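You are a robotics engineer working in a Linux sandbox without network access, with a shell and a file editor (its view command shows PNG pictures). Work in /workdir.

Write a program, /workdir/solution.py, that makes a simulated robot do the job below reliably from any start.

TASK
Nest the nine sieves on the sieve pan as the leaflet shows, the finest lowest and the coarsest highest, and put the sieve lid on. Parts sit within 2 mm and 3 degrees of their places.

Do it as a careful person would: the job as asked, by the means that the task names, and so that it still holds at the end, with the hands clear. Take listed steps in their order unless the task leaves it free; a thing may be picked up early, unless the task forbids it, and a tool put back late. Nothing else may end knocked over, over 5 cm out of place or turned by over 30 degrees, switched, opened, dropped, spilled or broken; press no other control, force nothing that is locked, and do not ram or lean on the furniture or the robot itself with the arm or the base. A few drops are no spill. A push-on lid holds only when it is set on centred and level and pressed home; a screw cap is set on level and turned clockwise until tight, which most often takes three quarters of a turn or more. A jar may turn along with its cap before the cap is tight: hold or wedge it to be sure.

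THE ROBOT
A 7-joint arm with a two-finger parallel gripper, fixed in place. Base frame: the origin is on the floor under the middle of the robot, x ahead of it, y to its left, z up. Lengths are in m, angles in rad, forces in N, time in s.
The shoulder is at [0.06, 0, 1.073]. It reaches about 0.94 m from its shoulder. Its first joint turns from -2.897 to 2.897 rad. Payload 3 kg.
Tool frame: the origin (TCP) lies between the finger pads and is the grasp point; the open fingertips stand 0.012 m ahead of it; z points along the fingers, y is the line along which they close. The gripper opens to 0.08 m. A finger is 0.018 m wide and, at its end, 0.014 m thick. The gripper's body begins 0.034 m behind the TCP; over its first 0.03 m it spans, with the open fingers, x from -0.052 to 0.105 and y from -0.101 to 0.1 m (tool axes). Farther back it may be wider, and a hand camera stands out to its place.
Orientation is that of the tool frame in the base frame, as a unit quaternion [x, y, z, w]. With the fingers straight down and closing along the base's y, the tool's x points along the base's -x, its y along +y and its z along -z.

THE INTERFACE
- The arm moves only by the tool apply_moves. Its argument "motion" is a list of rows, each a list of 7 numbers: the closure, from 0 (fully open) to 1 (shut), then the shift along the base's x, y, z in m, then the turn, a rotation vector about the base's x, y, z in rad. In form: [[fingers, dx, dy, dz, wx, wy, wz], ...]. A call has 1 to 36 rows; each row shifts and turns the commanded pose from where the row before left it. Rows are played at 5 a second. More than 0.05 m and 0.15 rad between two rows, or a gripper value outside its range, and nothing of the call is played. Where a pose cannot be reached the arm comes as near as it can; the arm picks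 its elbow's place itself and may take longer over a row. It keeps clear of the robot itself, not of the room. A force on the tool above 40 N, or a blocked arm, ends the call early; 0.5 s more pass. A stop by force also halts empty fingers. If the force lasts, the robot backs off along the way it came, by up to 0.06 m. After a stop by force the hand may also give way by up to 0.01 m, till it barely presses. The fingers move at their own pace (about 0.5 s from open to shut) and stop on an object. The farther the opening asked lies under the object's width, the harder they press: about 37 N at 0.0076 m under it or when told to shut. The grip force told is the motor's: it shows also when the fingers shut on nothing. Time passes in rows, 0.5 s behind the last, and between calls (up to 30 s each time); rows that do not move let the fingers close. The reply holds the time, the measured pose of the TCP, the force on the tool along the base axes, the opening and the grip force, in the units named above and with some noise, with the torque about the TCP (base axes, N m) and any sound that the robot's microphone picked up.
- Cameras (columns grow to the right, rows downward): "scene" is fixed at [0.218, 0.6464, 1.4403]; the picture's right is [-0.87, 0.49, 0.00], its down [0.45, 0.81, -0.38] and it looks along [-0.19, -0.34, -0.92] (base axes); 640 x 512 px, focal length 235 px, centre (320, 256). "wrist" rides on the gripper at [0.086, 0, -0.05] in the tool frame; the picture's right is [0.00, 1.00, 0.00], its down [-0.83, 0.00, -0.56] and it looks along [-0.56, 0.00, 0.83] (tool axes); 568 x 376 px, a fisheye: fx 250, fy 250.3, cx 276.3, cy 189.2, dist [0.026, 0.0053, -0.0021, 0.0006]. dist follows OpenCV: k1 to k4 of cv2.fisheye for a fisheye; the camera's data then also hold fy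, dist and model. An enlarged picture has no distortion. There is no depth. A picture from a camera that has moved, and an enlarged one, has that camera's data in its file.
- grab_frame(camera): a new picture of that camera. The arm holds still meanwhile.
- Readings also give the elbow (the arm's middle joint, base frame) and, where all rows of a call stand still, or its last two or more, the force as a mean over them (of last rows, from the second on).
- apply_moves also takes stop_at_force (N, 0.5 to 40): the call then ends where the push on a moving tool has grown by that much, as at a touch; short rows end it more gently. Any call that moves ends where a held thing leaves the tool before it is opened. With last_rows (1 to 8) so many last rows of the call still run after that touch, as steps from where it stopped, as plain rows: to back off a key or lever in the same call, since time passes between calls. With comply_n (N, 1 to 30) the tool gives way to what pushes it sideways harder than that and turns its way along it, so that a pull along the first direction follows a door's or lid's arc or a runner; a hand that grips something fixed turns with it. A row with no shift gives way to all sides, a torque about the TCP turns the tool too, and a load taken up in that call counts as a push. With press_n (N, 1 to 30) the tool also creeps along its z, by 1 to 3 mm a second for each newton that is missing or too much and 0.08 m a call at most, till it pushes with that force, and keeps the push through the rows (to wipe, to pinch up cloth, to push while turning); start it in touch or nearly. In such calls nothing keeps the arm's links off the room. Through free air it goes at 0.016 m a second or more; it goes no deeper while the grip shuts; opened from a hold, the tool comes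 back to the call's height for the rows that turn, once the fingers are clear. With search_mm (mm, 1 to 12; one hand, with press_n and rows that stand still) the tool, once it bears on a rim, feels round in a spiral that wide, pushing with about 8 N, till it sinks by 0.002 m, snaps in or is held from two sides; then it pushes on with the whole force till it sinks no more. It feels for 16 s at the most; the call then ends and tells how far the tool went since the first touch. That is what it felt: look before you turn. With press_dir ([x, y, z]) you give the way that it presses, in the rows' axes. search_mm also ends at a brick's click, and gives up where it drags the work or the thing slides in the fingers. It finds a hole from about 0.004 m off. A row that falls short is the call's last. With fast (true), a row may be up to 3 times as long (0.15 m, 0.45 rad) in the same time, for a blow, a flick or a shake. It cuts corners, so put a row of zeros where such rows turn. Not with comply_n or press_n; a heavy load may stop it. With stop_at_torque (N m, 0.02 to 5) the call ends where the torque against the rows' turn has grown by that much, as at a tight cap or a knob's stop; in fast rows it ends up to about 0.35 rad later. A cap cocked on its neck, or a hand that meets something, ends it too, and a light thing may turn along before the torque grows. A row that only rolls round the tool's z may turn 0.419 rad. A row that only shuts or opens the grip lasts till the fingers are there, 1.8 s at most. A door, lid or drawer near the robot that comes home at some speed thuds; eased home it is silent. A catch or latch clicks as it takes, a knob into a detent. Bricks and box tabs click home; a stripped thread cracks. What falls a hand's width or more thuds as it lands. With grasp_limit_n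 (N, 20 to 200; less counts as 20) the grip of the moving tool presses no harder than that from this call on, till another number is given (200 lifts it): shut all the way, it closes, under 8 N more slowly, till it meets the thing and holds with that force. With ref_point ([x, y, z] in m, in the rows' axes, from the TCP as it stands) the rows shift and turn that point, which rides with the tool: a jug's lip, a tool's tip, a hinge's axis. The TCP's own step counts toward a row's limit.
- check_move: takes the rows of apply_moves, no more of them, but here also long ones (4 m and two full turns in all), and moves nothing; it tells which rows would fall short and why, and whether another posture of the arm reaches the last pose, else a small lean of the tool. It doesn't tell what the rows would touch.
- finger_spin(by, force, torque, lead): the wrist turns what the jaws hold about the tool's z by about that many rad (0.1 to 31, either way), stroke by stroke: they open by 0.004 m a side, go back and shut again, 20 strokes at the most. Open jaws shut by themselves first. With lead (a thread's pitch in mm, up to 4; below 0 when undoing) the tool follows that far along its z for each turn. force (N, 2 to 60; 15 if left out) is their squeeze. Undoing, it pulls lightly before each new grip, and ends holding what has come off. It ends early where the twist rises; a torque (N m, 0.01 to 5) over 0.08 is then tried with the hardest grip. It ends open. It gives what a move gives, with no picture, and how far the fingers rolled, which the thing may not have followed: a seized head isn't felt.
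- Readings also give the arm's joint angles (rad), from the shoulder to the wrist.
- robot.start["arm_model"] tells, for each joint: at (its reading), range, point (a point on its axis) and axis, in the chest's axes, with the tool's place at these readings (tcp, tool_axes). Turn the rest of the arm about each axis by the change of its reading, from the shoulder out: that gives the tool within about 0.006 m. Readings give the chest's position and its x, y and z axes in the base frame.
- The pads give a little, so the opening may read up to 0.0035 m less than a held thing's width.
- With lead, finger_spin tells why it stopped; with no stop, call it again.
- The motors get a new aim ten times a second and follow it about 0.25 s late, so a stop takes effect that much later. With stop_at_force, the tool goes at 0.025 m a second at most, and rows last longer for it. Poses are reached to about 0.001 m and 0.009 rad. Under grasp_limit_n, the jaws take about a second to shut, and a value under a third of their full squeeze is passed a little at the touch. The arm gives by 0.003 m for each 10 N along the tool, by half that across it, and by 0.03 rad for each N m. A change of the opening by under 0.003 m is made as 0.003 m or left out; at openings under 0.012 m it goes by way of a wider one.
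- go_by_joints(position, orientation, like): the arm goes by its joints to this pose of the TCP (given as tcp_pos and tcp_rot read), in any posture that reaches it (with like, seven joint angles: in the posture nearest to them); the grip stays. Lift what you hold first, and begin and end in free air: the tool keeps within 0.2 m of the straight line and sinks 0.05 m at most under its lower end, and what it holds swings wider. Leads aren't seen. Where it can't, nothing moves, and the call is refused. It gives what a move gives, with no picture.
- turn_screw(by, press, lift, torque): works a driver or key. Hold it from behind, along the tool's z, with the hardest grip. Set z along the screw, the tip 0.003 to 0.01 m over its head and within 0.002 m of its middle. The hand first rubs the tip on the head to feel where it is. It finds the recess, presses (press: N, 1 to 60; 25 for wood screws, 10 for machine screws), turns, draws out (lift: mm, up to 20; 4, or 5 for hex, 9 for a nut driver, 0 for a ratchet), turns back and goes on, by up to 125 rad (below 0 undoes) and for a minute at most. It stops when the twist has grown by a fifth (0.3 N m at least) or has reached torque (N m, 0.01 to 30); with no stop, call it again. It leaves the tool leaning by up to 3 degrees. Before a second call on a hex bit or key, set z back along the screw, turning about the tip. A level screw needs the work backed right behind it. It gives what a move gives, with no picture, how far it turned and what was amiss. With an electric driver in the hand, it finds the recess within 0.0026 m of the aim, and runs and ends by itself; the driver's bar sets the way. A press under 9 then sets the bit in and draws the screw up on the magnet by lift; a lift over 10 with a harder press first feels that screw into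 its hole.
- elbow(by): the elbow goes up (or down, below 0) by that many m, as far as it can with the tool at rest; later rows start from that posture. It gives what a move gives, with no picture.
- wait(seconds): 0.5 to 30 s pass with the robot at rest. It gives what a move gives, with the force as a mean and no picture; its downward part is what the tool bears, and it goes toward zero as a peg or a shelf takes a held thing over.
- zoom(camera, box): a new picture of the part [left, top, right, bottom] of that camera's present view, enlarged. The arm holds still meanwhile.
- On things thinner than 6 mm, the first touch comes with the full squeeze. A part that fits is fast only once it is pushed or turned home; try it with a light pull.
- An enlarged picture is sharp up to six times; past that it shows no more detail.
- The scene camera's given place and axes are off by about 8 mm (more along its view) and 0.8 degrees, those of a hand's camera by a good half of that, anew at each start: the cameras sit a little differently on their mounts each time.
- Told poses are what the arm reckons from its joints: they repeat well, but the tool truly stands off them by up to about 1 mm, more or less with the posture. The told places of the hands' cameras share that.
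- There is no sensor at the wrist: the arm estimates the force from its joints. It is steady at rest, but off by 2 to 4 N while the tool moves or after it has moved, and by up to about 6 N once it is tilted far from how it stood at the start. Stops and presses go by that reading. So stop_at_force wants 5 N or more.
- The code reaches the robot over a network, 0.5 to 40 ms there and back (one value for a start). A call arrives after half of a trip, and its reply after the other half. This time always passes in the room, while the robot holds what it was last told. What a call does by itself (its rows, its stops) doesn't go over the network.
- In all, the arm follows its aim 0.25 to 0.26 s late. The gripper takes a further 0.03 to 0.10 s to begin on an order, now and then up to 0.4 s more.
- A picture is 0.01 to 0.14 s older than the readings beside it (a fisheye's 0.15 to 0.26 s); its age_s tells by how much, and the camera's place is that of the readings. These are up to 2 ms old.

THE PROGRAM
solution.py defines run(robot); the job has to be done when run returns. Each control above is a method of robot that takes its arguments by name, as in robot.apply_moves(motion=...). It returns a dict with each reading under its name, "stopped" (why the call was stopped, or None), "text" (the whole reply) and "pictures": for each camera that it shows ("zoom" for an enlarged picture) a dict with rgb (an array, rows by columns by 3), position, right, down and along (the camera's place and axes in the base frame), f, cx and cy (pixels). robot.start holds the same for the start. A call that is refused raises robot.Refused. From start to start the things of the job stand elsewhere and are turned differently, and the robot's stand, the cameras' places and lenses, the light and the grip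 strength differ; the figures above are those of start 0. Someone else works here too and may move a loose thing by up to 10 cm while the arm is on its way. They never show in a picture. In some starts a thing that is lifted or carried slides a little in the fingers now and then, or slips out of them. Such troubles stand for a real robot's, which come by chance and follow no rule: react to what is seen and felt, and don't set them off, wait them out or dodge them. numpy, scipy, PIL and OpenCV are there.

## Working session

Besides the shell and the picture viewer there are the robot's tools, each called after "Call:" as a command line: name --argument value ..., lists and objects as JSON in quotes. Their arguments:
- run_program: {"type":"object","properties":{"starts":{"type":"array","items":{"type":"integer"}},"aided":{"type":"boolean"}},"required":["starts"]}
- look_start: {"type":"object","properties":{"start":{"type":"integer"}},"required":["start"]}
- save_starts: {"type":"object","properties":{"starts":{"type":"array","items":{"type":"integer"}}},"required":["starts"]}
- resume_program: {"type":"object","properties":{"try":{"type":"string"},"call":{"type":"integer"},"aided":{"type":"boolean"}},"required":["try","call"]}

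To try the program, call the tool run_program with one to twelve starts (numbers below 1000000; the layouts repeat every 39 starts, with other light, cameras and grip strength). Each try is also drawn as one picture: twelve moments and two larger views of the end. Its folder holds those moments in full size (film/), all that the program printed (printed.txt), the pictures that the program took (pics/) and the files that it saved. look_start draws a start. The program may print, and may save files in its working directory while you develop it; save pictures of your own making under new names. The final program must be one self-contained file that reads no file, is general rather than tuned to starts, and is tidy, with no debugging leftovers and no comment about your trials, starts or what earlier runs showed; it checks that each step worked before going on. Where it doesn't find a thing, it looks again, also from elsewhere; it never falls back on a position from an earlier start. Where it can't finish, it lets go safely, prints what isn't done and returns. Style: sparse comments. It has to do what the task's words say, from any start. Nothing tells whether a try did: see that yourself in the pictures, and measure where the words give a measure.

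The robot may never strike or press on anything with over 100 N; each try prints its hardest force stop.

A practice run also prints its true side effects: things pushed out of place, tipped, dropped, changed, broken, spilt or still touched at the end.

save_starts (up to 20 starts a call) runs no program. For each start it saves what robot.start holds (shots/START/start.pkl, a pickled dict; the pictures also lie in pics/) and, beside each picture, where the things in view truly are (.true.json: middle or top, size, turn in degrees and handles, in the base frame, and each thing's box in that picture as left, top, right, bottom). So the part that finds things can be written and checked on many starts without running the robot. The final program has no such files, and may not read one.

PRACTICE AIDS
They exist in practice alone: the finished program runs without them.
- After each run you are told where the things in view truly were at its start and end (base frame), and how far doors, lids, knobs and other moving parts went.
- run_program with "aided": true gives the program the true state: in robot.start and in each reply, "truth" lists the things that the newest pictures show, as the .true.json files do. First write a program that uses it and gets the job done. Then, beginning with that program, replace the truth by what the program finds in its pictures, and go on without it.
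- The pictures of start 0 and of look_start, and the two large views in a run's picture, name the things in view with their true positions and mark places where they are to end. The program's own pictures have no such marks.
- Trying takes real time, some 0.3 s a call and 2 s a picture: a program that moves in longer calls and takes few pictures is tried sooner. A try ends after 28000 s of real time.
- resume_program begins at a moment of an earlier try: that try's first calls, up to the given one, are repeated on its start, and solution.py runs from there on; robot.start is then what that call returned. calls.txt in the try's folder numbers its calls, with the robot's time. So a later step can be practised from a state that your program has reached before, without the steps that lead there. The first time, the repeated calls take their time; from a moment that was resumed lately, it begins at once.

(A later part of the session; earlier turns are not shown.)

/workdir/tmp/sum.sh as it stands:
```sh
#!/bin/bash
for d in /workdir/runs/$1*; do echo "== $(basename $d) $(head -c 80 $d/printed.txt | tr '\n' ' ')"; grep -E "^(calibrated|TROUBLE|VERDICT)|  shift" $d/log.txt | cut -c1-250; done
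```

```bash
cd /workdir; tmp/sum.sh 025 | cut -c1-170; head -50 runs/025_start37/log.txt | grep -v "odd rim\|stack sup\|  miss" | cut -c1-200
```

```text
== 025_start24 
calibrated bench 740.0 mount [ 1.02 -1.96 -7.16  2.44  3.65 -3.87]
  shift yellow gap 25 [60.  57.3  0. ]
VERDICT xy [[0, 0], [1, 0], [1, 0], [2, 0], [2, 0], [2, 0], [2, 0], [2, -1], [2, -1], [1, 0]] dz [0, 0, 0, 0, 0, 0, 0, 0, 0, 0] tilt [0, 0, 0, 0, 0, 0, 0, 0, 0, 0, 0] yaw
== 025_start31 
calibrated bench 740.0 mount [ 6.13 -3.4   8.71  3.27  1.17 -3.19]
  shift red gap 25 [  0.  -57.3   0. ]
  shift lid gap 25 [  0.   57.3 -10. ]
VERDICT xy [[1, 1], [1, 0], [1, 0], [1, 0], [1, 1], [1, 0], [1, 0], [1, 0], [1, 0], [1, 0]] dz [0, 0, 0, 0, 0, 0, 0, 0, 0, 0] tilt [0, 0, 0, 0, 0, 0, 0, 0, 0, 0, 0] yaw [
== 025_start36 
calibrated bench 739.8 mount [ 0.56  5.15  2.93  4.76 -3.01 -0.81]
  shift yellow gap 25 [  0.  -57.3   0. ]
  shift black gap 12 [130.   57.3 -28. ]
VERDICT xy [[0, 1], [1, 1], [1, 2], [1, 1], [1, 1], [1, 1], [1, 1], [1, 2], [1, 1], [1, 1]] dz [0, 0, 0, 0, 0, 0, 0, 0, 0, 0] tilt [0, 0, 0, 0, 0, 0, 0, 0, 0, 0, 0] yaw [
== 025_start37 
calibrated bench 740.1 mount [-0.31  1.85  6.02 -7.2  -4.24  0.81]
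  shift green gap 22 [  0.  -57.3   0. ]
TROUBLE the fingers have lost the part call 384 at [0.23 0.77 0.82] 
TROUBLE the fingers have lost the part call 469 at [0.21 0.76 0.82] 
VERDICT xy [[0, 0], [0, 0], [0, 0], [0, 0], [-1, -1], [0, 0], [0, 0], [0, -1], [0, -1], [0, 0]] dz [0, 0, 0, 0, 0, 0, 0, 0, 0, 0] tilt [0, 0, 0, 0, 0, 0, 0, 0, 0, 0, 0] y
== 025_start38 
calibrated bench 739.8 mount [ 1.97  0.2   3.03 -1.21 -0.43 -4.4 ]
  shift red gap 25 [  0.  -57.3   0. ]
VERDICT xy [[0, 1], [0, 1], [1, 2], [1, 1], [1, 1], [1, 2], [0, 2], [0, 2], [0, 1], [-1, 1]] dz [0, 0, 0, 0, 0, 0, 0, 0, 0, 0] tilt [0, 0, 0, 0, 0, 0, 0, 0, 0, 0, 0] yaw 
== 025_start6 
calibrated bench 739.5 mount [ 1.27 -0.3  -0.14  0.59 -4.4   4.42]
  shift green gap 25 [  0.  -57.3   0. ]
VERDICT xy [[0, 0], [0, 0], [0, 0], [0, 0], [0, -1], [0, 0], [0, 0], [0, 0], [0, 0], [0, -1]] dz [0, 0, 0, 0, 0, 0, 0, 0, 0, 0] tilt [0, 0, 0, 0, 0, 0, 0, 0, 0, 0, 0] yaw
STEP pan t 0.0 call 0
STEP pan t 1.6 call 1
survey 29 bench 740.2 mount [ 0.15  1.93  5.48 -6.31 -4.8   0.59] missing [] labels 8
STEP pan t 30.4 call 79
  measure pan pan sup 0.90 moved [0.26 0.05 0.04] lean [0. 0.] label False | true 740-770 tilt 0 err [ 0.4 -0.2]
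  touch 756.0 [-1.5, -0.3, 0.6]
  touch 756.0 [-1.0, -0.8, -0.1]
  measure yellow sieve sup 0.94 moved [0.29 1.09 0.32] lean [0. 0.] label False | true 740-773 tilt 0 err [-0.1  0.4]
  measure yellow sieve sup 0.99 moved [-0.67 -1.12  0.39] lean [0. 0.] label -145.8 q 0.40 | true 740-773 tilt 0 err [-0.8 -0.7] lab 0.2
  measure yellow sieve sup 0.95 moved [ 0.76 -0.22 -0.31] lean [0. 0.] label 34.8 q 0.18 | true 740-773 tilt 0 err [-0. -1.] lab 0.8
calibrated bench 740.1 mount [-0.31  1.85  6.02 -7.2  -4.24  0.81]
STEP pan t 81.1 call 100
  measure pan pan sup 0.93 moved [ 0.26  0.19 -0.18] lean [0. 0.] label -140.9 q 0.44 | true 740-770 tilt 0 err [ 0.7 -0. ] lab 0.1
STEP black t 86.8 call 103
  shift green gap 22 [  0.  -57.3   0. ]
  to [0.52 0.33 0.77] ease 0.74
  measure green sieve sup 0.92 moved [ 0.49 -0.14  0.03] lean [0. 0.] label False | true 740-773 tilt 0 err [-0.4  0.1]
  grip 0.0026 33.1 miss [-0.06  0.03 -0.13]
  held sup 0.81 in tool [ 0.42 38.86 -5.94] lean [0.28 0.67] label change -45.5 q 0.17 | true 789-824 tilt 1 err [ 0.2 -0. ] lab -46.1
  held sup 0.82 in tool [ 0.32 38.96 -5.68] lean [0.12 0.63] label change 1.5 q 0.16 | true 789-823 tilt 0 err [0.1 0.7] lab -44.3
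  put down [ 0.49 -0.16 -0.19] [-0.1, -1.2, 0.9]
  measure green sieve sup 0.93 moved [-0.18 -0.3   0.39] lean [0. 0.] label False | true 740-773 tilt 0 err [-0.2 -0.1]
  plan black options 2 gap 9 300.0 -1.0
  measure black sieve sup 0.88 moved [-1.01  0.22 -0.  ] lean [0. 0.] label False | true 740-773 tilt 0 err [-0.1 -0.3]
  grip 0.0026 32.6 miss [-0.93  0.32  0.3 ]
  held sup 0.96 in tool [-0.1  38.82 -5.39] lean [-0.45  0.44] label change -40.8 q 0.17 | true 789-823 tilt 1 err [0.6 0.5] lab -41.6
  held sup 0.94 in tool [ 0.46 38.84 -5.04] lean [1.2  0.62] label change -0.2 q 0.17 | true 795-832 tilt 2 err [-0.6  1.1] lab -43.2
  held sup 0.96 in tool [ 0.51 38.78 -5.13] lean [1.34 0.74] label change 2.2 q 0.15 | true 774-807 tilt 0 err [-0.1  0.7] lab -40.8
  held sup 0.99 in tool [ 0.54 38.76 -5.2 ] lean [1.3  0.64] label change -0.5 q 0.15 | true 773-807 tilt 0 err [-0.5  0.5] lab -41.3
  lowered [0.31 0.34 0.92] True [0.1, 0.6, 1.0] [0.09, 0.32, -0.03]
  INSPECT sup 0.94 offset [0.69 0.39 0.16] drift [0.69 0.39] lean [ 0.02 -0.05] turn 0.0 q 0.00 | true 763-796 tilt 0 err [ 0.  -0.1]
STEP pink t 143.3 call 154
  measure pink sieve sup 0.95 moved [0.64 0.47 0.42] lean [0. 0.] label -157.7 q 0.18 | true 740-773 tilt 0 err [0.3 0.3] lab -0.7
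  plan pink options 35 gap 25 50.0 1.0
  measure pink sieve sup 0.99 moved [ 0.14 -0.24 -0.29] lean [0. 0.] label -157.3 q 0.38 | true 740-773 tilt 0 err [0.4 0. ] lab -0.3
  grip 0.0026 33.2 miss [-0.08 -0.01  0.07]
  held sup 0.86 in tool [ -0.18 -39.01  -5.51] lean [0.22 0.03] label change -0.2 q 0.56 | true 789-823 tilt 0 err [ 0.2 -0.8] lab 0.1
  held sup 0.90 in tool [ -0.28 -39.03  -5.44] lean [ 0.23 -0.05] label change 0.2 q 0.56 | true 823-857 tilt 0 err [ 0.5 -0.7] lab -0.0
  held sup 0.90 in tool [ -0.28 -39.03  -5.37] lean [ 0.19 -0.12] label change -0.1 q 0.56 | true 801-834 tilt 0 err [0.6 0. ] lab 0.5
  lowered [-0.25  0.34  1.81] False [-1.8, -0.5, 7.0] [-0.44, 0.22, -0.23]
```

```bash
cd /workdir; for s in 38 36 24; do echo "== $s"; grep "INSPECT\|SIGHT\|pressed\|OWN" runs/025_start$s/log.txt | sed 's/turn.*| true/|/; s/sup [01]...//' | cut -c1-150; done
```

```text
== 38
  INSPECT  offset [0.04 0.1  0.63] drift [0.04 0.1 ] lean [-0.24 -0.03] | 763-796 tilt 0 err [-0.   0.4] lab -0.2
  pressed [ 0.22  0.5  -0.99] True [0.5, -0.1, 3.5] [0.13 0.16 1.  ]
  INSPECT  offset [-0.02 -0.12  0.42] drift [-0.02 -0.12] lean [-0.19  0.09] | 763-796 tilt 0 err [-0.1  0.2] lab 0.5
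  INSPECT  offset [-0.25  1.34 -2.22] drift [-0.27  1.22] lean [-0.14 -0.04] | 789-822 tilt 0 err [ 0.  -0.2] lab 0.8
  INSPECT  offset [0.17 0.07 0.7 ] drift [0.04 0.54] lean [-1.02 -0.92] | 815-850 tilt 1 err [-0.8  0. ] lab -0.1
  pressed [-1.39  1.29 -1.67] True [0.3, 0.0, 2.5] [ 0.31 -0.06  1.  ]
  INSPECT  offset [ 0.26  0.64 -0.47] drift [0.13 1.11] lean [-0.1   0.04] | 815-848 tilt 0 err [-0.6 -0.6] lab -0.5
  INSPECT  offset [ 0.28 -0.45  0.15] drift [0.38 0.58] lean [-0.09  0.01] | 841-874 tilt 0 err [-0.3  0.1] lab -0.1
  SIGHT  rows 43 chain [0.39 0.7 ] raw [0.62 0.44] drift [0.59 0.27] lean [-2.12  0.47] TRUE [1. 0.]
  INSPECT  offset [ 0.   -0.13  0.74] drift [0.38 0.45] lean [-1.18  0.77] | 867-902 tilt 1 err [-0.5  1. ] lab -0.2
  pressed [ 0.92  0.51 -1.42] True [-1.2, 0.1, 2.6] [-0.04 -0.11  1.  ]
  INSPECT  offset [-0.05 -0.05 -0.31] drift [0.33 0.53] lean [-0.1  -0.03] | 867-900 tilt 0 err [-0.5 -0.3] lab 0.0
  SIGHT  rows 34 chain [0.34 0.65] raw [0.68 0.37] drift [0.67 0.18] lean [-1.79  0.17] TRUE [1. 0.]
  INSPECT  offset [-0.42 -0.03 -0.14] drift [0.23 0.03] lean [-0.08  0.01] | 893-926 tilt 0 err [ 0.2 -0.2] lab -0.0
  SIGHT  rows 37 chain [0.25 0.15] raw [0.27 0.17] drift [ 0.25 -0.07] lean [-1.79  0.19] TRUE [0. 0.]
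  INSPECT  offset [ 0.01  0.53 -0.13] drift [0.24 0.34] lean [-0.09  0.02] | 919-952 tilt 0 err [0.2 0.1] lab -0.2
  SIGHT  rows 41 chain [0.25 0.46] raw [0.34 1.38] drift [0.3 1.1] lean [-1.78  0.22] TRUE [0. 1.]
  INSPECT  offset [ 0.37 -0.17 -0.07] drift [0.65 0.77] lean [-0.12  0.05] | 945-978 tilt 0 err [-0.5 -0.3] lab 0.7
  SIGHT  rows 40 chain [0.67 0.89] raw [0.76 1.13] drift [0.7  0.81] lean [-1.79  0.3 ] TRUE [1. 1.]
  INSPECT  offset [-0.48 -0.05 -0.04] drift [0.21 0.63] lean [-0.09  0.02] | 971-1004 tilt 0 err [-0.1 -0.3] lab -0.0
  SIGHT  rows 39 chain [0.23 0.75] raw [0.2  1.03] drift [0.14 0.66] lean [-1.78  0.29] TRUE [0. 1.]
  INSPECT  offset [-0.23  0.   -0.45] drift [-0.11  0.54] lean [-0.21  0.11] | 997-1026 tilt 0 err [ 0.2 -0.7]
  pressed [ 0.08 -0.42 -1.25] False [-0.5, -1.9, 23.5] [0.07 0.09 1.  ]
  INSPECT  offset [-0.2  -0.14 -0.46] drift [-0.07  0.39] lean [-0.12  0.1 ] | 997-1026 tilt 0 err [0.2 0.1]
OWN xy [[-0.0, -0.1], [0.2, 0.2], [0.4, 0.8], [0.7, 0.3], [0.6, 0.3], [0.2, 0.2], [0.2, 0.8], [0.6, 0.6], [0.1, 0.5], [-0.1, 0.4]]
== 36
  INSPECT  offset [-0.09 -0.24  0.56] drift [-0.09 -0.24] lean [-0.06 -0.03] | 763-796 tilt 0 err [-1.1 -0.1] lab 1.0
  INSPECT  offset [-0.29  0.07 -0.04] drift [-0.38 -0.17] lean [-0.18 -0.04] | 789-822 tilt 0 err [-0.8 -0.5] lab -0.2
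  INSPECT  offset [0.14 0.19 0.5 ] drift [-0.24  0.01] lean [-0.42 -1.22] | 815-850 tilt 1 err [-1.  -0.3] lab -0.2
  pressed [-1.12  0.55 -1.44] True [-0.2, 0.0, 0.4] [0.38 0.06 1.  ]
  INSPECT  offset [ 0.44  0.37 -0.29] drift [0.05 0.2 ] lean [-0.11 -0.06] | 815-848 tilt 0 err [-0.3  0.3] lab -0.2
  INSPECT  offset [ 0.15 -0.09 -0.22] drift [0.2  0.11] lean [-0.12 -0.08] | 841-874 tilt 0 err [-0.4 -0.3] lab 0.1
  SIGHT  rows 38 chain [0.29 0.35] raw [0.98 0.64] drift [1.04 0.48] lean [-2.01 -0.84] TRUE [1. 0.]
  INSPECT  offset [-0.22  0.13  0.45] drift [0.57 0.34] lean [-0.29  1.17] | 867-902 tilt 1 err [-0.2 -0.1] lab -0.1
  pressed [-0.12  0.22 -0.49] True [-0.2, 2.0, 1.4] [-0.17  0.07  1.  ]
  INSPECT  offset [-0.19  0.13  0.27] drift [0.6  0.34] lean [-0.51  1.02] | 867-902 tilt 1 err [-0.1 -0.2] lab 0.6
  pressed [ 1.23 -0.19 -1.63] True [0.6, 0.7, 1.9] [-0.15  0.01  1.  ]
  INSPECT  offset [-0.44  0.09 -0.91] drift [0.35 0.31] lean [-0.2  -0.09] | 867-900 tilt 0 err [-0.2 -0.3] lab 0.6
  SIGHT  rows 20 chain [0.44 0.55] raw [ 0.38 -0.03] drift [ 0.49 -0.25] lean [-2.08 -1.02] TRUE [1. 0.]
  INSPECT  offset [-0.16  0.65 -0.36] drift [0.22 0.36] lean [-0.2  -0.04] | 893-926 tilt 0 err [-0.3 -0.5] lab -0.0
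  SIGHT  rows 37 chain [0.33 0.53] raw [0.33 1.2 ] drift [0.44 0.86] lean [-2.65 -0.86] TRUE [1. 1.]
  INSPECT  offset [ 0.06 -0.12 -0.18] drift [0.4  0.49] lean [-0.22 -0.06] | 919-952 tilt 0 err [-0.4 -0. ] lab 0.1
  SIGHT  rows 33 chain [0.49 0.73] raw [0.24 0.76] drift [0.39 0.26] lean [-3.21 -0.97] TRUE [1. 0.]
  INSPECT  offset [ 0.15  0.51 -0.5 ] drift [0.44 0.54] lean [-0.21 -0.07] | 945-978 tilt 0 err [-0.5 -0.3] lab -0.0
  SIGHT  rows 10 chain [0.53 0.78] raw [ 1.28 -0.99] drift [ 1.46 -1.61] lean [-3.38 -1.  ] TRUE [1. 0.]
  INSPECT  offset [ 0.14 -0.17 -0.11] drift [0.58 0.36] lean [-0.03 -0.03] | 971-1004 tilt 0 err [-0.1  0.7] lab -0.1
  SIGHT  rows 37 chain [0.67 0.6 ] raw [0.33 1.11] drift [0.54 0.45] lean [-3.21 -0.97] TRUE [1. 0.]
  INSPECT  offset [-0.22 -0.25 -0.22] drift [ 0.23 -0.05] lean [-0.01 -0.13] | 997-1026 tilt 0 err [-0.8  0. ]
  pressed [-0.21 -0.02 -1.28] False [0.0, 1.6, 22.1] [0.07 0.1  1.  ]
  INSPECT  offset [-0.45 -0.31 -0.19] drift [-0.01 -0.1 ] lean [-0.02 -0.22] | 997-1026 tilt 0 err [-1.1 -0.2]
OWN xy [[-0.1, -0.2], [0.1, -1.0], [0.5, -0.6], [0.7, -0.7], [0.2, -0.6], [0.1, -0.0], [0.2, -0.1], [0.3, 0.4], [0.4, 0.2], [-0.0, -0.1]]
== 24
  INSPECT  offset [-0.57  0.38  0.53] drift [-0.57  0.38] lean [-0.08 -0.02] | 763-796 tilt 0 err [-0.2 -0.3] lab 0.1
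  INSPECT  offset [0.21 0.21 0.18] drift [-0.29  0.54] lean [-0.18 -0.08] | 789-822 tilt 0 err [0.2 0.2] lab 0.7
  INSPECT  offset [ 0.38 -0.3  -0.15] drift [0.08 0.24] lean [-0.08 -0.06] | 815-848 tilt 0 err [ 0.3 -0.3] lab 0.3
  INSPECT  offset [ 0.35 -0.16 -0.17] drift [0.44 0.08] lean [-0.11 -0.03] | 841-874 tilt 0 err [-0.7 -0.8] lab 0.0
  SIGHT  rows 40 chain [ 0.94 -0.25] raw [ 1.12 -0.25] drift [ 1.17 -0.38] lean [-1.65 -0.71] TRUE [2. 0.]
  INSPECT  offset [-0.08 -0.08 -0.48] drift [ 0.59 -0.13] lean [-0.02 -0.06] | 867-900 tilt 0 err [ 0.  -0.1] lab -0.2
  SIGHT  rows 25 chain [ 1.09 -0.46] raw [ 1.12 -0.54] drift [ 1.22 -0.69] lean [-1.4  -0.98] TRUE [ 2. -1.]
  INSPECT  offset [0.21 0.14 0.01] drift [ 0.93 -0.22] lean [-0.01 -0.06] | 893-926 tilt 0 err [ 0.3 -0.9] lab -0.2
  SIGHT  rows 39 chain [ 1.43 -0.55] raw [ 1.62 -0.23] drift [ 1.74 -0.4 ] lean [-1.36 -0.97] TRUE [2. 0.]
  INSPECT  offset [-0.21  0.46 -0.24] drift [1.03 0.38] lean [-0.11 -0.13] | 919-952 tilt 0 err [-0.  -0.3] lab 0.2
  SIGHT  rows 35 chain [1.54 0.05] raw [1.16 0.28] drift [1.31 0.06] lean [-1.4  -0.98] TRUE [2. 0.]
  INSPECT  offset [ 0.27 -0.21 -0.28] drift [1.08 0.18] lean [-0.14 -0.11] | 945-978 tilt 0 err [ 0.5 -1. ] lab 0.0
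  SIGHT  rows 34 chain [ 1.58 -0.15] raw [ 1.56 -0.05] drift [ 1.75 -0.35] lean [-1.65 -1.05] TRUE [2. 0.]
  INSPECT  offset [-0.29  0.15 -0.29] drift [0.96 0.13] lean [-0.12 -0.02] | 971-1004 tilt 0 err [-0.4  0.3] lab -0.1
  SIGHT  rows 30 chain [ 1.46 -0.2 ] raw [ 0.84 -0.14] drift [ 1.04 -0.54] lean [-1.9  -0.98] TRUE [ 2. -1.]
  INSPECT  offset [-0.33 -0.32 -0.25] drift [ 0.22 -0.53] lean [-0.15  0.09] | 997-1026 tilt 0 err [ 0.  -0.3]
  pressed [-0.24  0.41 -1.16] False [-1.9, -1.9, 20.6] [0.07 0.05 1.  ]
  INSPECT  offset [-0.34 -0.11 -0.24] drift [ 0.2  -0.32] lean [-0.11  0.07] | 997-1026 tilt 0 err [-0.1 -0.8]
OWN xy [[-0.5, 0.3], [-0.1, -0.2], [0.3, -0.5], [0.6, -0.7], [0.6, -0.7], [0.8, -0.6], [0.6, -0.1], [0.8, -0.4], [0.5, -0.2], [0.2, -0.3]]
```

```bash
cd /workdir; wc -l src/*; cat build.sh; ls runs | tail -8; cat src/p1_vision.py
```

```text
   32 src/dev_exp_base.py
  116 src/dev_rec.py
  414 src/p1_vision.py
  273 src/p1b_sight.py
  166 src/p2_arm.py
  101 src/p3_room.py
  713 src/p4_job.py
 1815 total
#!/bin/bash
cd /workdir
if [ "$1" = final ]; then cat src/p1_vision.py src/p1b_sight.py src/p2_arm.py src/p3_room.py src/p4_job.py | grep -v '#DBG' > solution.py
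else cat src/p1_vision.py src/p1b_sight.py src/p2_arm.py src/p3_room.py src/p4_job.py src/dev_rec.py > solution.py; fi
python -m py_compile solution.py && wc -l solution.py
024_start35
024_start36
025_start24
025_start31
025_start36
025_start37
025_start38
025_start6
"""Nests nine test sieves on their pan, finest first and labels in line, and puts the lid on."""
import copy
from contextlib import suppress
from functools import partial

import cv2
import numpy as np
from scipy import ndimage
from scipy.cluster.hierarchy import fclusterdata
from scipy.optimize import least_squares, linear_sum_assignment
from scipy.spatial import Delaunay, cKDTree
from scipy.spatial.transform import Rotation

MM = 0.001
UP = np.array([0.0, 0.0, 1.0])
CELL = 2 * MM

# Band colours in the leaflet's order, finest mesh first, as shares of the bench's brightness.
BANDS = {
    "black": (0.29, 0.29, 0.29),
    "pink": (0.87, 0.56, 0.67),
    "purple": (0.43, 0.32, 0.56),
    "blue": (0.32, 0.40, 0.64),
    "teal": (0.31, 0.58, 0.59),
    "green": (0.32, 0.52, 0.34),
    "yellow": (0.84, 0.76, 0.28),
    "orange": (0.86, 0.47, 0.28),
    "red": (0.74, 0.31, 0.31),
}
METAL = (0.65, 0.65, 0.65)
ORDER = ["pan", *BANDS, "lid"]

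# Outlines of the parts as rings: radius, depth under the top and the outline's distance from the ring
# (mm), the arc that shows, whether it borders on paint, which way its background lies, and its weight.
OUTLINES = {
    "sieve": [
        (39.8, 3.5, 0.0, "facing", True, -1, 1.0),
        (39.3, 1.5, 1.5, "flanks", True, -1, 1.0),
        (39.8, 23.0, 0.0, "near", True, 1, 1.0),
        *[(39.85, depth, 0.0, "sides", True, 1, 1.5) for depth in (13.0, 15.0, 17.0, 19.0, 21.0)],
        (39.3, 1.5, 1.5, "far", False, 1, 0.6),
    ],
    "upturned": [
        (39.8, 10.0, 0.0, "facing", True, -1, 1.0),
        (39.8, 29.5, 0.0, "near", True, 1, 1.0),
        *[(39.85, depth, 0.0, "sides", True, 1, 1.5) for depth in (19.0, 21.0, 23.0, 25.0, 27.0)],
        (35.0, 0.0, 0.0, "near", False, -1, 1.0),
    ],
    "pan": [(39.4, 1.2, 1.4, "far", False, 1, 1.0), (39.4, 1.2, -1.4, "near", False, -1, 1.0)],
    "lid": [
        (39.9, 0.0, 0.0, "near", False, -1, 1.0),
        (39.95, 0.7, 0.5, "far", False, 1, 1.0),
        (10.9, -9.4, 0.0, "near", True, 1, 0.7),
        (9.8, -17.0, 1.2, "far", True, 1, 0.3),
        *[(10.95, depth, 0.0, "sides", True, 1, 1.0) for depth in (-11.0, -13.0, -15.0)],
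    ],
}
HEIGHT = {"sieve": 33 * MM, "upturned": 33 * MM, "pan": 30 * MM, "lid": 10 * MM}
BAND_DEPTH = {"sieve": 13.25 * MM, "upturned": 19.75 * MM}  # of the paint's middle under the top
RADIUS = 40.6 * MM
SKIRT = 7 * MM  # how deep a part sinks into the one below
PLAY = 0.6 * MM  # how far off centre it can sit there
PITCH = HEIGHT["sieve"] - SKIRT
KNOB_HEIGHT = 19 * MM
BENCH_GUESS = 0.74

READABLE = 0.17  # least cosine between a wall's normal and the line of sight

FULL_OPENING = 80 * MM
GRIP_DEPTH = 5.5 * MM  # of the tool point under a sieve's rim
OPENING = {"pan": 24 * MM, "sieve": 24 * MM, "upturned": FULL_OPENING, "lid": 44 * MM}
RIM_OPENING = 64.5 * MM  # puts both fingertips over a rim
FINGERTIP = 12.5 * MM  # ahead of the tool point at that opening
TOUCH_HEIGHT = 15.9 * MM  # of the tool point over the bench when the shut fingers rest in the pan
PRESSES = {"sieve": (14.0, 18.0, 24.0), "lid": (27.0, 32.0, 32.0)}
YAWS = np.radians(np.arange(0, 360, 10))
QUARTERS = np.radians([0, 90, 180, 270])
# Places to survey the bench from: back from its middle and to the side (m), the tool's turn and tilt (rad).
STATIONS = [(0.12, 0.17, -0.75, -0.2), (0.05, 0.0, 0.0, 0.2), (0.12, -0.17, 0.75, -0.2)]
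SPREADS = (1.0, 1.5, 0.7)
TURN_TILTS = np.radians([28, -62])  # of the tool as it takes an upturned sieve, and as it lays it on its side
HOVER = 50 * MM
ROOMY, TIGHT = 25 * MM, 7 * MM  # gaps to other things: as good as any, and the least that will do
LOW_THINGS = 28 * MM  # height up to which things on the bench may go unnoticed
LEAST_BEND = 0.72  # of the elbow, rad
# Slices of a finger: place along the tool, the middle's distance from the pad's face, radius (mm).
FINGER = [(11, 7, 9), (6, 7, 9.5), (1, 7.5, 10), (-4, 8, 10), (-9, 9, 10.5), (-14, 11, 11), (-19, 14, 12), (-24, 17, 13),
          (-29, 19, 14)]


def wrap(angle, low=-np.pi):
    return (angle - low) % (2 * np.pi) + low


def heading(angle):
    return np.stack([np.cos(angle), np.sin(angle), np.zeros_like(angle, dtype=float)], -1)


def bearing(vector):
    return np.arctan2(vector[..., 1], vector[..., 0])


def span(vector):
    return np.hypot(vector[..., 0], vector[..., 1])


def unit(vector):
    return vector / np.linalg.norm(vector, axis=-1, keepdims=True)


def turned(rotation_vector):
    return cv2.Rodrigues(np.asarray(rotation_vector, float))[0]


def lean_of(axis):
    """The level rotation vector that tips the vertical to that axis."""
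    return np.cross(UP, axis)[:2] / np.sinc(np.arctan2(span(axis), axis[2]) / np.pi)


def kind_of(name):
    return "sieve" if name in BANDS else name


def title(name):
    return f"the {name} sieve" if name in BANDS else f"the {name}"


class View:
    """A picture with its camera. `mount` is the shared correction of the camera's told place and axes."""

    def __init__(self, picture, mount=None):
        self.picture = picture
        self.mount = np.zeros(6) if mount is None else mount
        self.size = np.array(picture["rgb"].shape[1::-1])
        self.told_place = np.array(picture["position"], float)
        u, _, v = np.linalg.svd(np.column_stack([picture[k] for k in ("right", "down", "along")]))
        self.told_axes = u @ v
        self.fisheye = picture.get("model") == "fisheye"
        self.focus = np.array([picture["f"], picture.get("fy", picture["f"])])
        self.middle = np.array([picture["cx"], picture["cy"]]) - 0.5
        self.covers = []

    @property
    def rgb(self):
        return self.picture["rgb"].astype(np.float32)

    @property
    def place(self):
        return self.told_place + self.told_axes @ self.mount[:3]

    @property
    def axes(self):
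        return self.told_axes @ turned(self.mount[3:])

    def bent(self, angle):
        return angle * np.polyval([*self.picture["dist"][::-1], 1.0], angle * angle)

    def project(self, points):
        local = (points - self.place) @ self.axes
        if self.fisheye:
            off = span(local) + 1e-12
            scale = self.bent(np.arctan2(off, local[..., 2])) / off
        else:
            scale = 1 / np.maximum(local[..., 2], 1e-4)
        return self.middle + self.focus * local[..., :2] * scale[..., None]

    def shows(self, pixels):
        inside = ((pixels > 1) & (pixels < self.size - 2)).all(-1)
        return inside & (span(pixels - self.middle) < 1.08 * self.focus[0]) if self.fisheye else inside

    def sample(self, image, pixels):
        return cv2.remap(image, pixels.astype(np.float32), None, cv2.INTER_LINEAR, borderMode=cv2.BORDER_REPLICATE)

    def colours(self, points):
        return self.sample(self.rgb, self.project(points))

    def pixels_per_metre(self, point):
        ray = point - self.place
        return self.focus[0] / (np.linalg.norm(ray) if self.fisheye else ray @ self.axes[:, 2])


class Part:
    """A part's pose: the middle of its top (of the lid: of its disc), its lean and the bearing of a label."""

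    def __init__(self, name, top):
        self.name, self.kind = name, kind_of(name)
        self.top, self.lean, self.label = np.array(top, float), np.zeros(2), None

    @property
    def axes(self):
        return turned([*self.lean, 0.0])

    @property
    def middle(self):
        return self.top - HEIGHT[self.kind] / 2 * self.axes[:, 2]

    @property
    def crown(self):
        """The top of an upright column that holds the part."""
        return np.r_[self.middle[:2], self.hull()[:, 2].max() + (self.kind == "lid") * KNOB_HEIGHT]

    @property
    def on_side(self):
        return span(self.lean) > 1.0

    def but(self, **changes):
        part = copy.copy(self)
        vars(part).update(changes)
        return part

    def level_at(self, top):
        return self.but(top=np.array(top, float), lean=np.zeros(2))

    def other_way_up(self):
        """The sieve as it would lie with its paint in the same place."""
        kind = "upturned" if self.kind == "sieve" else "sieve"
        return self.but(kind=kind, top=self.top + (BAND_DEPTH[kind] - BAND_DEPTH[self.kind]) * self.axes[:, 2], label=None)

    def moved(self, turn, shift):
        part = self.but(top=turn @ self.top + shift, lean=lean_of(turn @ self.axes[:, 2]))
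        if self.label is not None:
            part.label = bearing(part.axes.T @ turn @ self.axes @ heading(self.label))
        return part

    def hull(self, margin=0.0):
        """Points round the part's top and foot."""
        ring = heading(np.linspace(0, 2 * np.pi, 16, endpoint=False)) * (RADIUS + margin)
        return self.top + np.r_[ring + margin / 2 * UP, ring - (HEIGHT[self.kind] + margin / 2) * UP] @ self.axes.T

    def covers(self):
        """Discs that stand for what the part hides."""
        flange = HEIGHT[self.kind] - SKIRT
        discs = [(1.5 * MM, 41.2 * MM), (flange / 2, 40.5 * MM), (flange, 41.2 * MM), (HEIGHT[self.kind], 38.5 * MM)]
        return [(self.top - depth * self.axes[:, 2], radius) for depth, radius in discs]


def paint_weights(name):
    """Colour weights under which the part's paint stands out from metal and bench."""
    if name in ("black", "lid", "pan"):
        return np.full(3, -1 / 3)
    return unit(np.array(BANDS[name]) - np.mean(BANDS[name]))


class Outline:
    """Points along a part's outline in one view, and the edges found near them."""

    def __init__(self, view, part, covers=(), count=72):
        self.view, self.part = view, part
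        towards = (view.place - part.top) @ part.axes
        angles = (np.arange(count) + 0.5) * 2 * np.pi / count - np.pi
        rows = []
        for radius, depth, offset, arc, painted, background, weight in OUTLINES[part.kind]:
            # The rim's bead hides the top of the paint, except where the wall faces the camera.
            tangent, bare = np.arccos(np.minimum((radius * MM + np.array([0, 0.64]) * towards[2]) / max(span(towards), MM), 1))
            low, high = {"near": (0, tangent), "facing": (0, bare), "flanks": (bare, tangent - 0.3),
                         "far": (tangent, np.pi), "sides": (0, 0)}[arc]
            shown = [-tangent, tangent] if arc == "sides" and tangent else angles[(abs(angles) > low) & (abs(angles) < high)]
            rows += [(bearing(towards) + a, radius * MM, depth * MM, offset * MM, painted, background, weight) for a in shown]
        self.rows = np.reshape(rows, (-1, 7))
        points, _ = self.model(part.top, part.lean)
        clear = view.shows(view.project(points))
        clear &= (self.rows[:, 2] < 4 * MM) | ~hidden(view, points, [(part.top - 1.5 * MM * UP, 41.1 * MM)])
        self.rows = self.rows[clear & ~hidden(view, points, [*covers, *view.covers])]

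    def model(self, top, lean):
        angle, radius, depth, offset = self.rows[:, :4].T[:, :, None]
        axes = turned([*lean, 0.0])
        points = top + (heading(angle[:, 0]) * radius - UP * depth) @ axes.T
        normals = unit(np.cross(heading(angle[:, 0] + np.pi / 2) @ axes.T, self.view.place - points))
        return points + normals * offset, normals * self.rows[:, 5:6]

    def contrast(self, shifts, gap):
        """How well the outline agrees with the picture, from 0 to 1, for each shift of the part."""
        view, painted = self.view, self.rows[:, 4] > 0
        points, normals = self.model(self.part.top, self.part.lean)
        scale = view.pixels_per_metre(self.part.top)
        gap = max(gap, 1 / scale)
        image = cv2.GaussianBlur(view.rgb, (0, 0), 0.5 * gap * scale)
        inner, outer = (view.sample(image, view.project(points + shifts[:, None] + way * gap * normals)) for way in (-1, 1))
        step = np.where(painted, (inner - outer) @ paint_weights(self.part.name), abs((inner - outer).mean(-1)))
        return step / (abs(step) + 20) @ self.rows[:, 6] / max(self.rows[:, 6].sum(), 1)

    def find_edges(self, reach):
        view, painted = self.view, self.rows[:, 4:5] > 0
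        points, normals = self.model(self.part.top, self.part.lean)
        step = 0.5 / view.pixels_per_metre(self.part.top)
        count = int(max(reach / step, 2.5)) + 6
        offsets = np.arange(count, -count - 1, -1) * step
        along = heading(self.rows[:, 0] + np.pi / 2)
        lines = points[:, None] + normals[:, None] * offsets[:, None]
        colours = view.colours(np.vstack([lines + k * 0.6 * MM * along[:, None] for k in (-1, 0, 1)]))
        colours = colours.reshape(3, *lines.shape).mean(0)
        slope = ndimage.gaussian_filter1d(colours, 1.5, axis=1, order=1)[:, 4:-4]
        slope = np.where(painted, slope @ paint_weights(self.part.name), abs(slope.mean(-1)))
        before, here, after = slope[:, :-2], slope[:, 1:-1], slope[:, 2:]
        # Highlights run beside the edges of bare metal, so there the first edge after the background counts.
        least = np.maximum(here.max(1, keepdims=True) * np.where(painted, 0.99, 0.25), 1.0)
        peaks = (here >= before) & (here > after) & (here >= least)
        at = np.arange(len(peaks)), peaks.argmax(1)
        fraction = 0.5 * (before[at] - after[at]) / np.minimum(before[at] - 2 * here[at] + after[at], -1e-6)
        found = points + normals * (offsets[5:-5][at[1]] - np.clip(fraction, -1, 1) * step)[:, None]
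        self.rays = unit(found - view.place) @ view.axes
        self.weights = self.rows[:, 6] * peaks.any(1) * abs(here[at]) / (abs(here[at]) + 2)
        self.tolerance = 0.08 * MM + 0.4 * step

    def errors(self, top, lean):
        """The edges' distances from the outline at that pose, in units of their usual scatter."""
        points, normals = self.model(top, lean)
        sight = points - self.view.place
        seen = self.rays @ self.view.axes.T * np.linalg.norm(sight, axis=1, keepdims=True)
        return ((seen - sight) * normals).sum(1) / self.tolerance

    def support(self):
        agrees = (self.weights > 0) & (abs(self.errors(self.part.top, self.part.lean)) < 2.5)
        return self.rows[agrees, 6].sum() / max(self.rows[:, 6].sum(), 10)


def hidden(view, points, discs):
    """Which points lie behind any of the level discs (middle, radius)."""
    result = np.zeros(points.shape[:-1], bool)
    for middle, radius in discs:
        share = (middle[2] - points[..., 2]) / (view.place[2] - points[..., 2])
        result |= (share > 0) & (span(points + share[..., None] * (view.place - points) - middle) < radius)
    return result


def grid(reach, step):
    ticks = np.arange(-reach, reach + step / 2, step) if reach else np.zeros(1)
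    return np.stack(np.meshgrid(ticks, ticks, [0.0]), -1).reshape(-1, 3)


def align(view, part, reach, rise=0.0, covers=()):
    """Shifts the part to where its outline suits the view best; `rise` is the range along the line of sight."""
    while True:
        step = max(reach / 6, 0.4 * MM)
        sight = view.place - part.top
        lifts = np.linspace(-rise, rise, 7 if rise else 1)[:, None] * sight / sight[2]
        shifts = (grid(reach, step) + lifts[:, None]).reshape(-1, 3)
        outline = Outline(view, part, covers, 48)
        if len(outline.rows) < 15:
            return 0.0
        score = outline.contrast(shifts, 0.7 * step)
        part.top = part.top + shifts[score.argmax()]
        if step <= 0.4 * MM:
            return score.max()
        reach, rise = 1.6 * step, rise * 0.6


def robust(errors, weights):
    return np.sign(errors) * np.sqrt(np.log1p(errors * errors)) * weights


def fit(views, part, height_spread, lean_spread=1e-4, covers=()):
    """Fits the part's pose to the edges in the views and returns the share of its outline that agrees."""
    expected = np.r_[part.top[2], part.lean]
    for reach in (1.2 * MM, 0.8 * MM, 0.5 * MM):
        outlines = [Outline(view, part, covers) for view in views]
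        if not any(len(o.rows) for o in outlines):
            return 0.0
        outlines = [o for o in outlines if len(o.rows)]
        for o in outlines:
            o.find_edges(reach)

        def errors(change):
            top, lean = part.top + change[:3] * MM, part.lean + change[3:] / 40
            drift = (np.r_[top[2], lean] - expected) / [height_spread, lean_spread, lean_spread]
            return np.concatenate([drift, 0.05 * change, *[robust(o.errors(top, lean), o.weights) for o in outlines]])

        change = least_squares(errors, np.zeros(5), xtol=1e-3, max_nfev=25).x
        part.top, part.lean = part.top + change[:3] * MM, part.lean + change[3:] / 40
    return np.mean([o.support() for o in outlines])


def fit_level(view, part, reach, height_spread, covers=()):
    """Fits a level part near where it is thought to be. Highlights can mislead, so a poor fit gets fresh starts."""
    align(view, part, reach, height_spread * (height_spread > 1 * MM), covers)
    start, most = part.top, 0.0
    for shift in [np.zeros(3), *1.2 * MM * heading(QUARTERS)]:
        trial = part.but(top=start + shift)
        support = fit([view], trial, height_spread, covers=covers)
        if support > most + 0.05:
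            part.top, most = trial.top, support
        if most > 0.8:
            break
    return most


def locate(view, part, reach, tip=0.0):
    """Fits the part's pose near where it is thought to be, else tipped by up to `tip`; returns the fit's support."""
    best, most = part, 0.0
    for size in np.r_[0.0, np.arange(0.1, tip, 0.12)]:
        trials = [part.but(lean=part.lean + size * heading(way)[:2]) for way in np.arange(8 if size else 1) * np.pi / 4]
        spread = reach + (8 * MM if size else 0.0)
        trial = trials[np.argmax([align(view, trial, spread, 0.7 * spread) for trial in trials])]
        for _ in range(2 if size else 1):
            support = fit([view], trial, 3 * MM, 0.05)
        if support > most + (0.08 if size else 0.0):
            best, most = trial, support
        if most > 0.7:
            break
    part.top, part.lean = best.top, best.lean
    return most


def refind(view, part, reach, bench, bench_spread):
    """A loose part's likeliest pose and that fit's support: flat on the bench, else tipped or the other way up."""
    best = part.level_at([*part.top[:2], bench + HEIGHT[part.kind]])
    most = fit_level(view, best, reach, bench_spread) * (not other_colour(view, best))
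    trials = [part.but(), part.other_way_up()] if part.name in BANDS else [part.but()]
    for trial in trials if most < 0.85 and part.kind != "pan" else []:
        support = locate(view, trial, reach, 0.5) * (not other_colour(view, trial))
        if support > most + 0.08:
            best, most = trial, support
    return best, most
```

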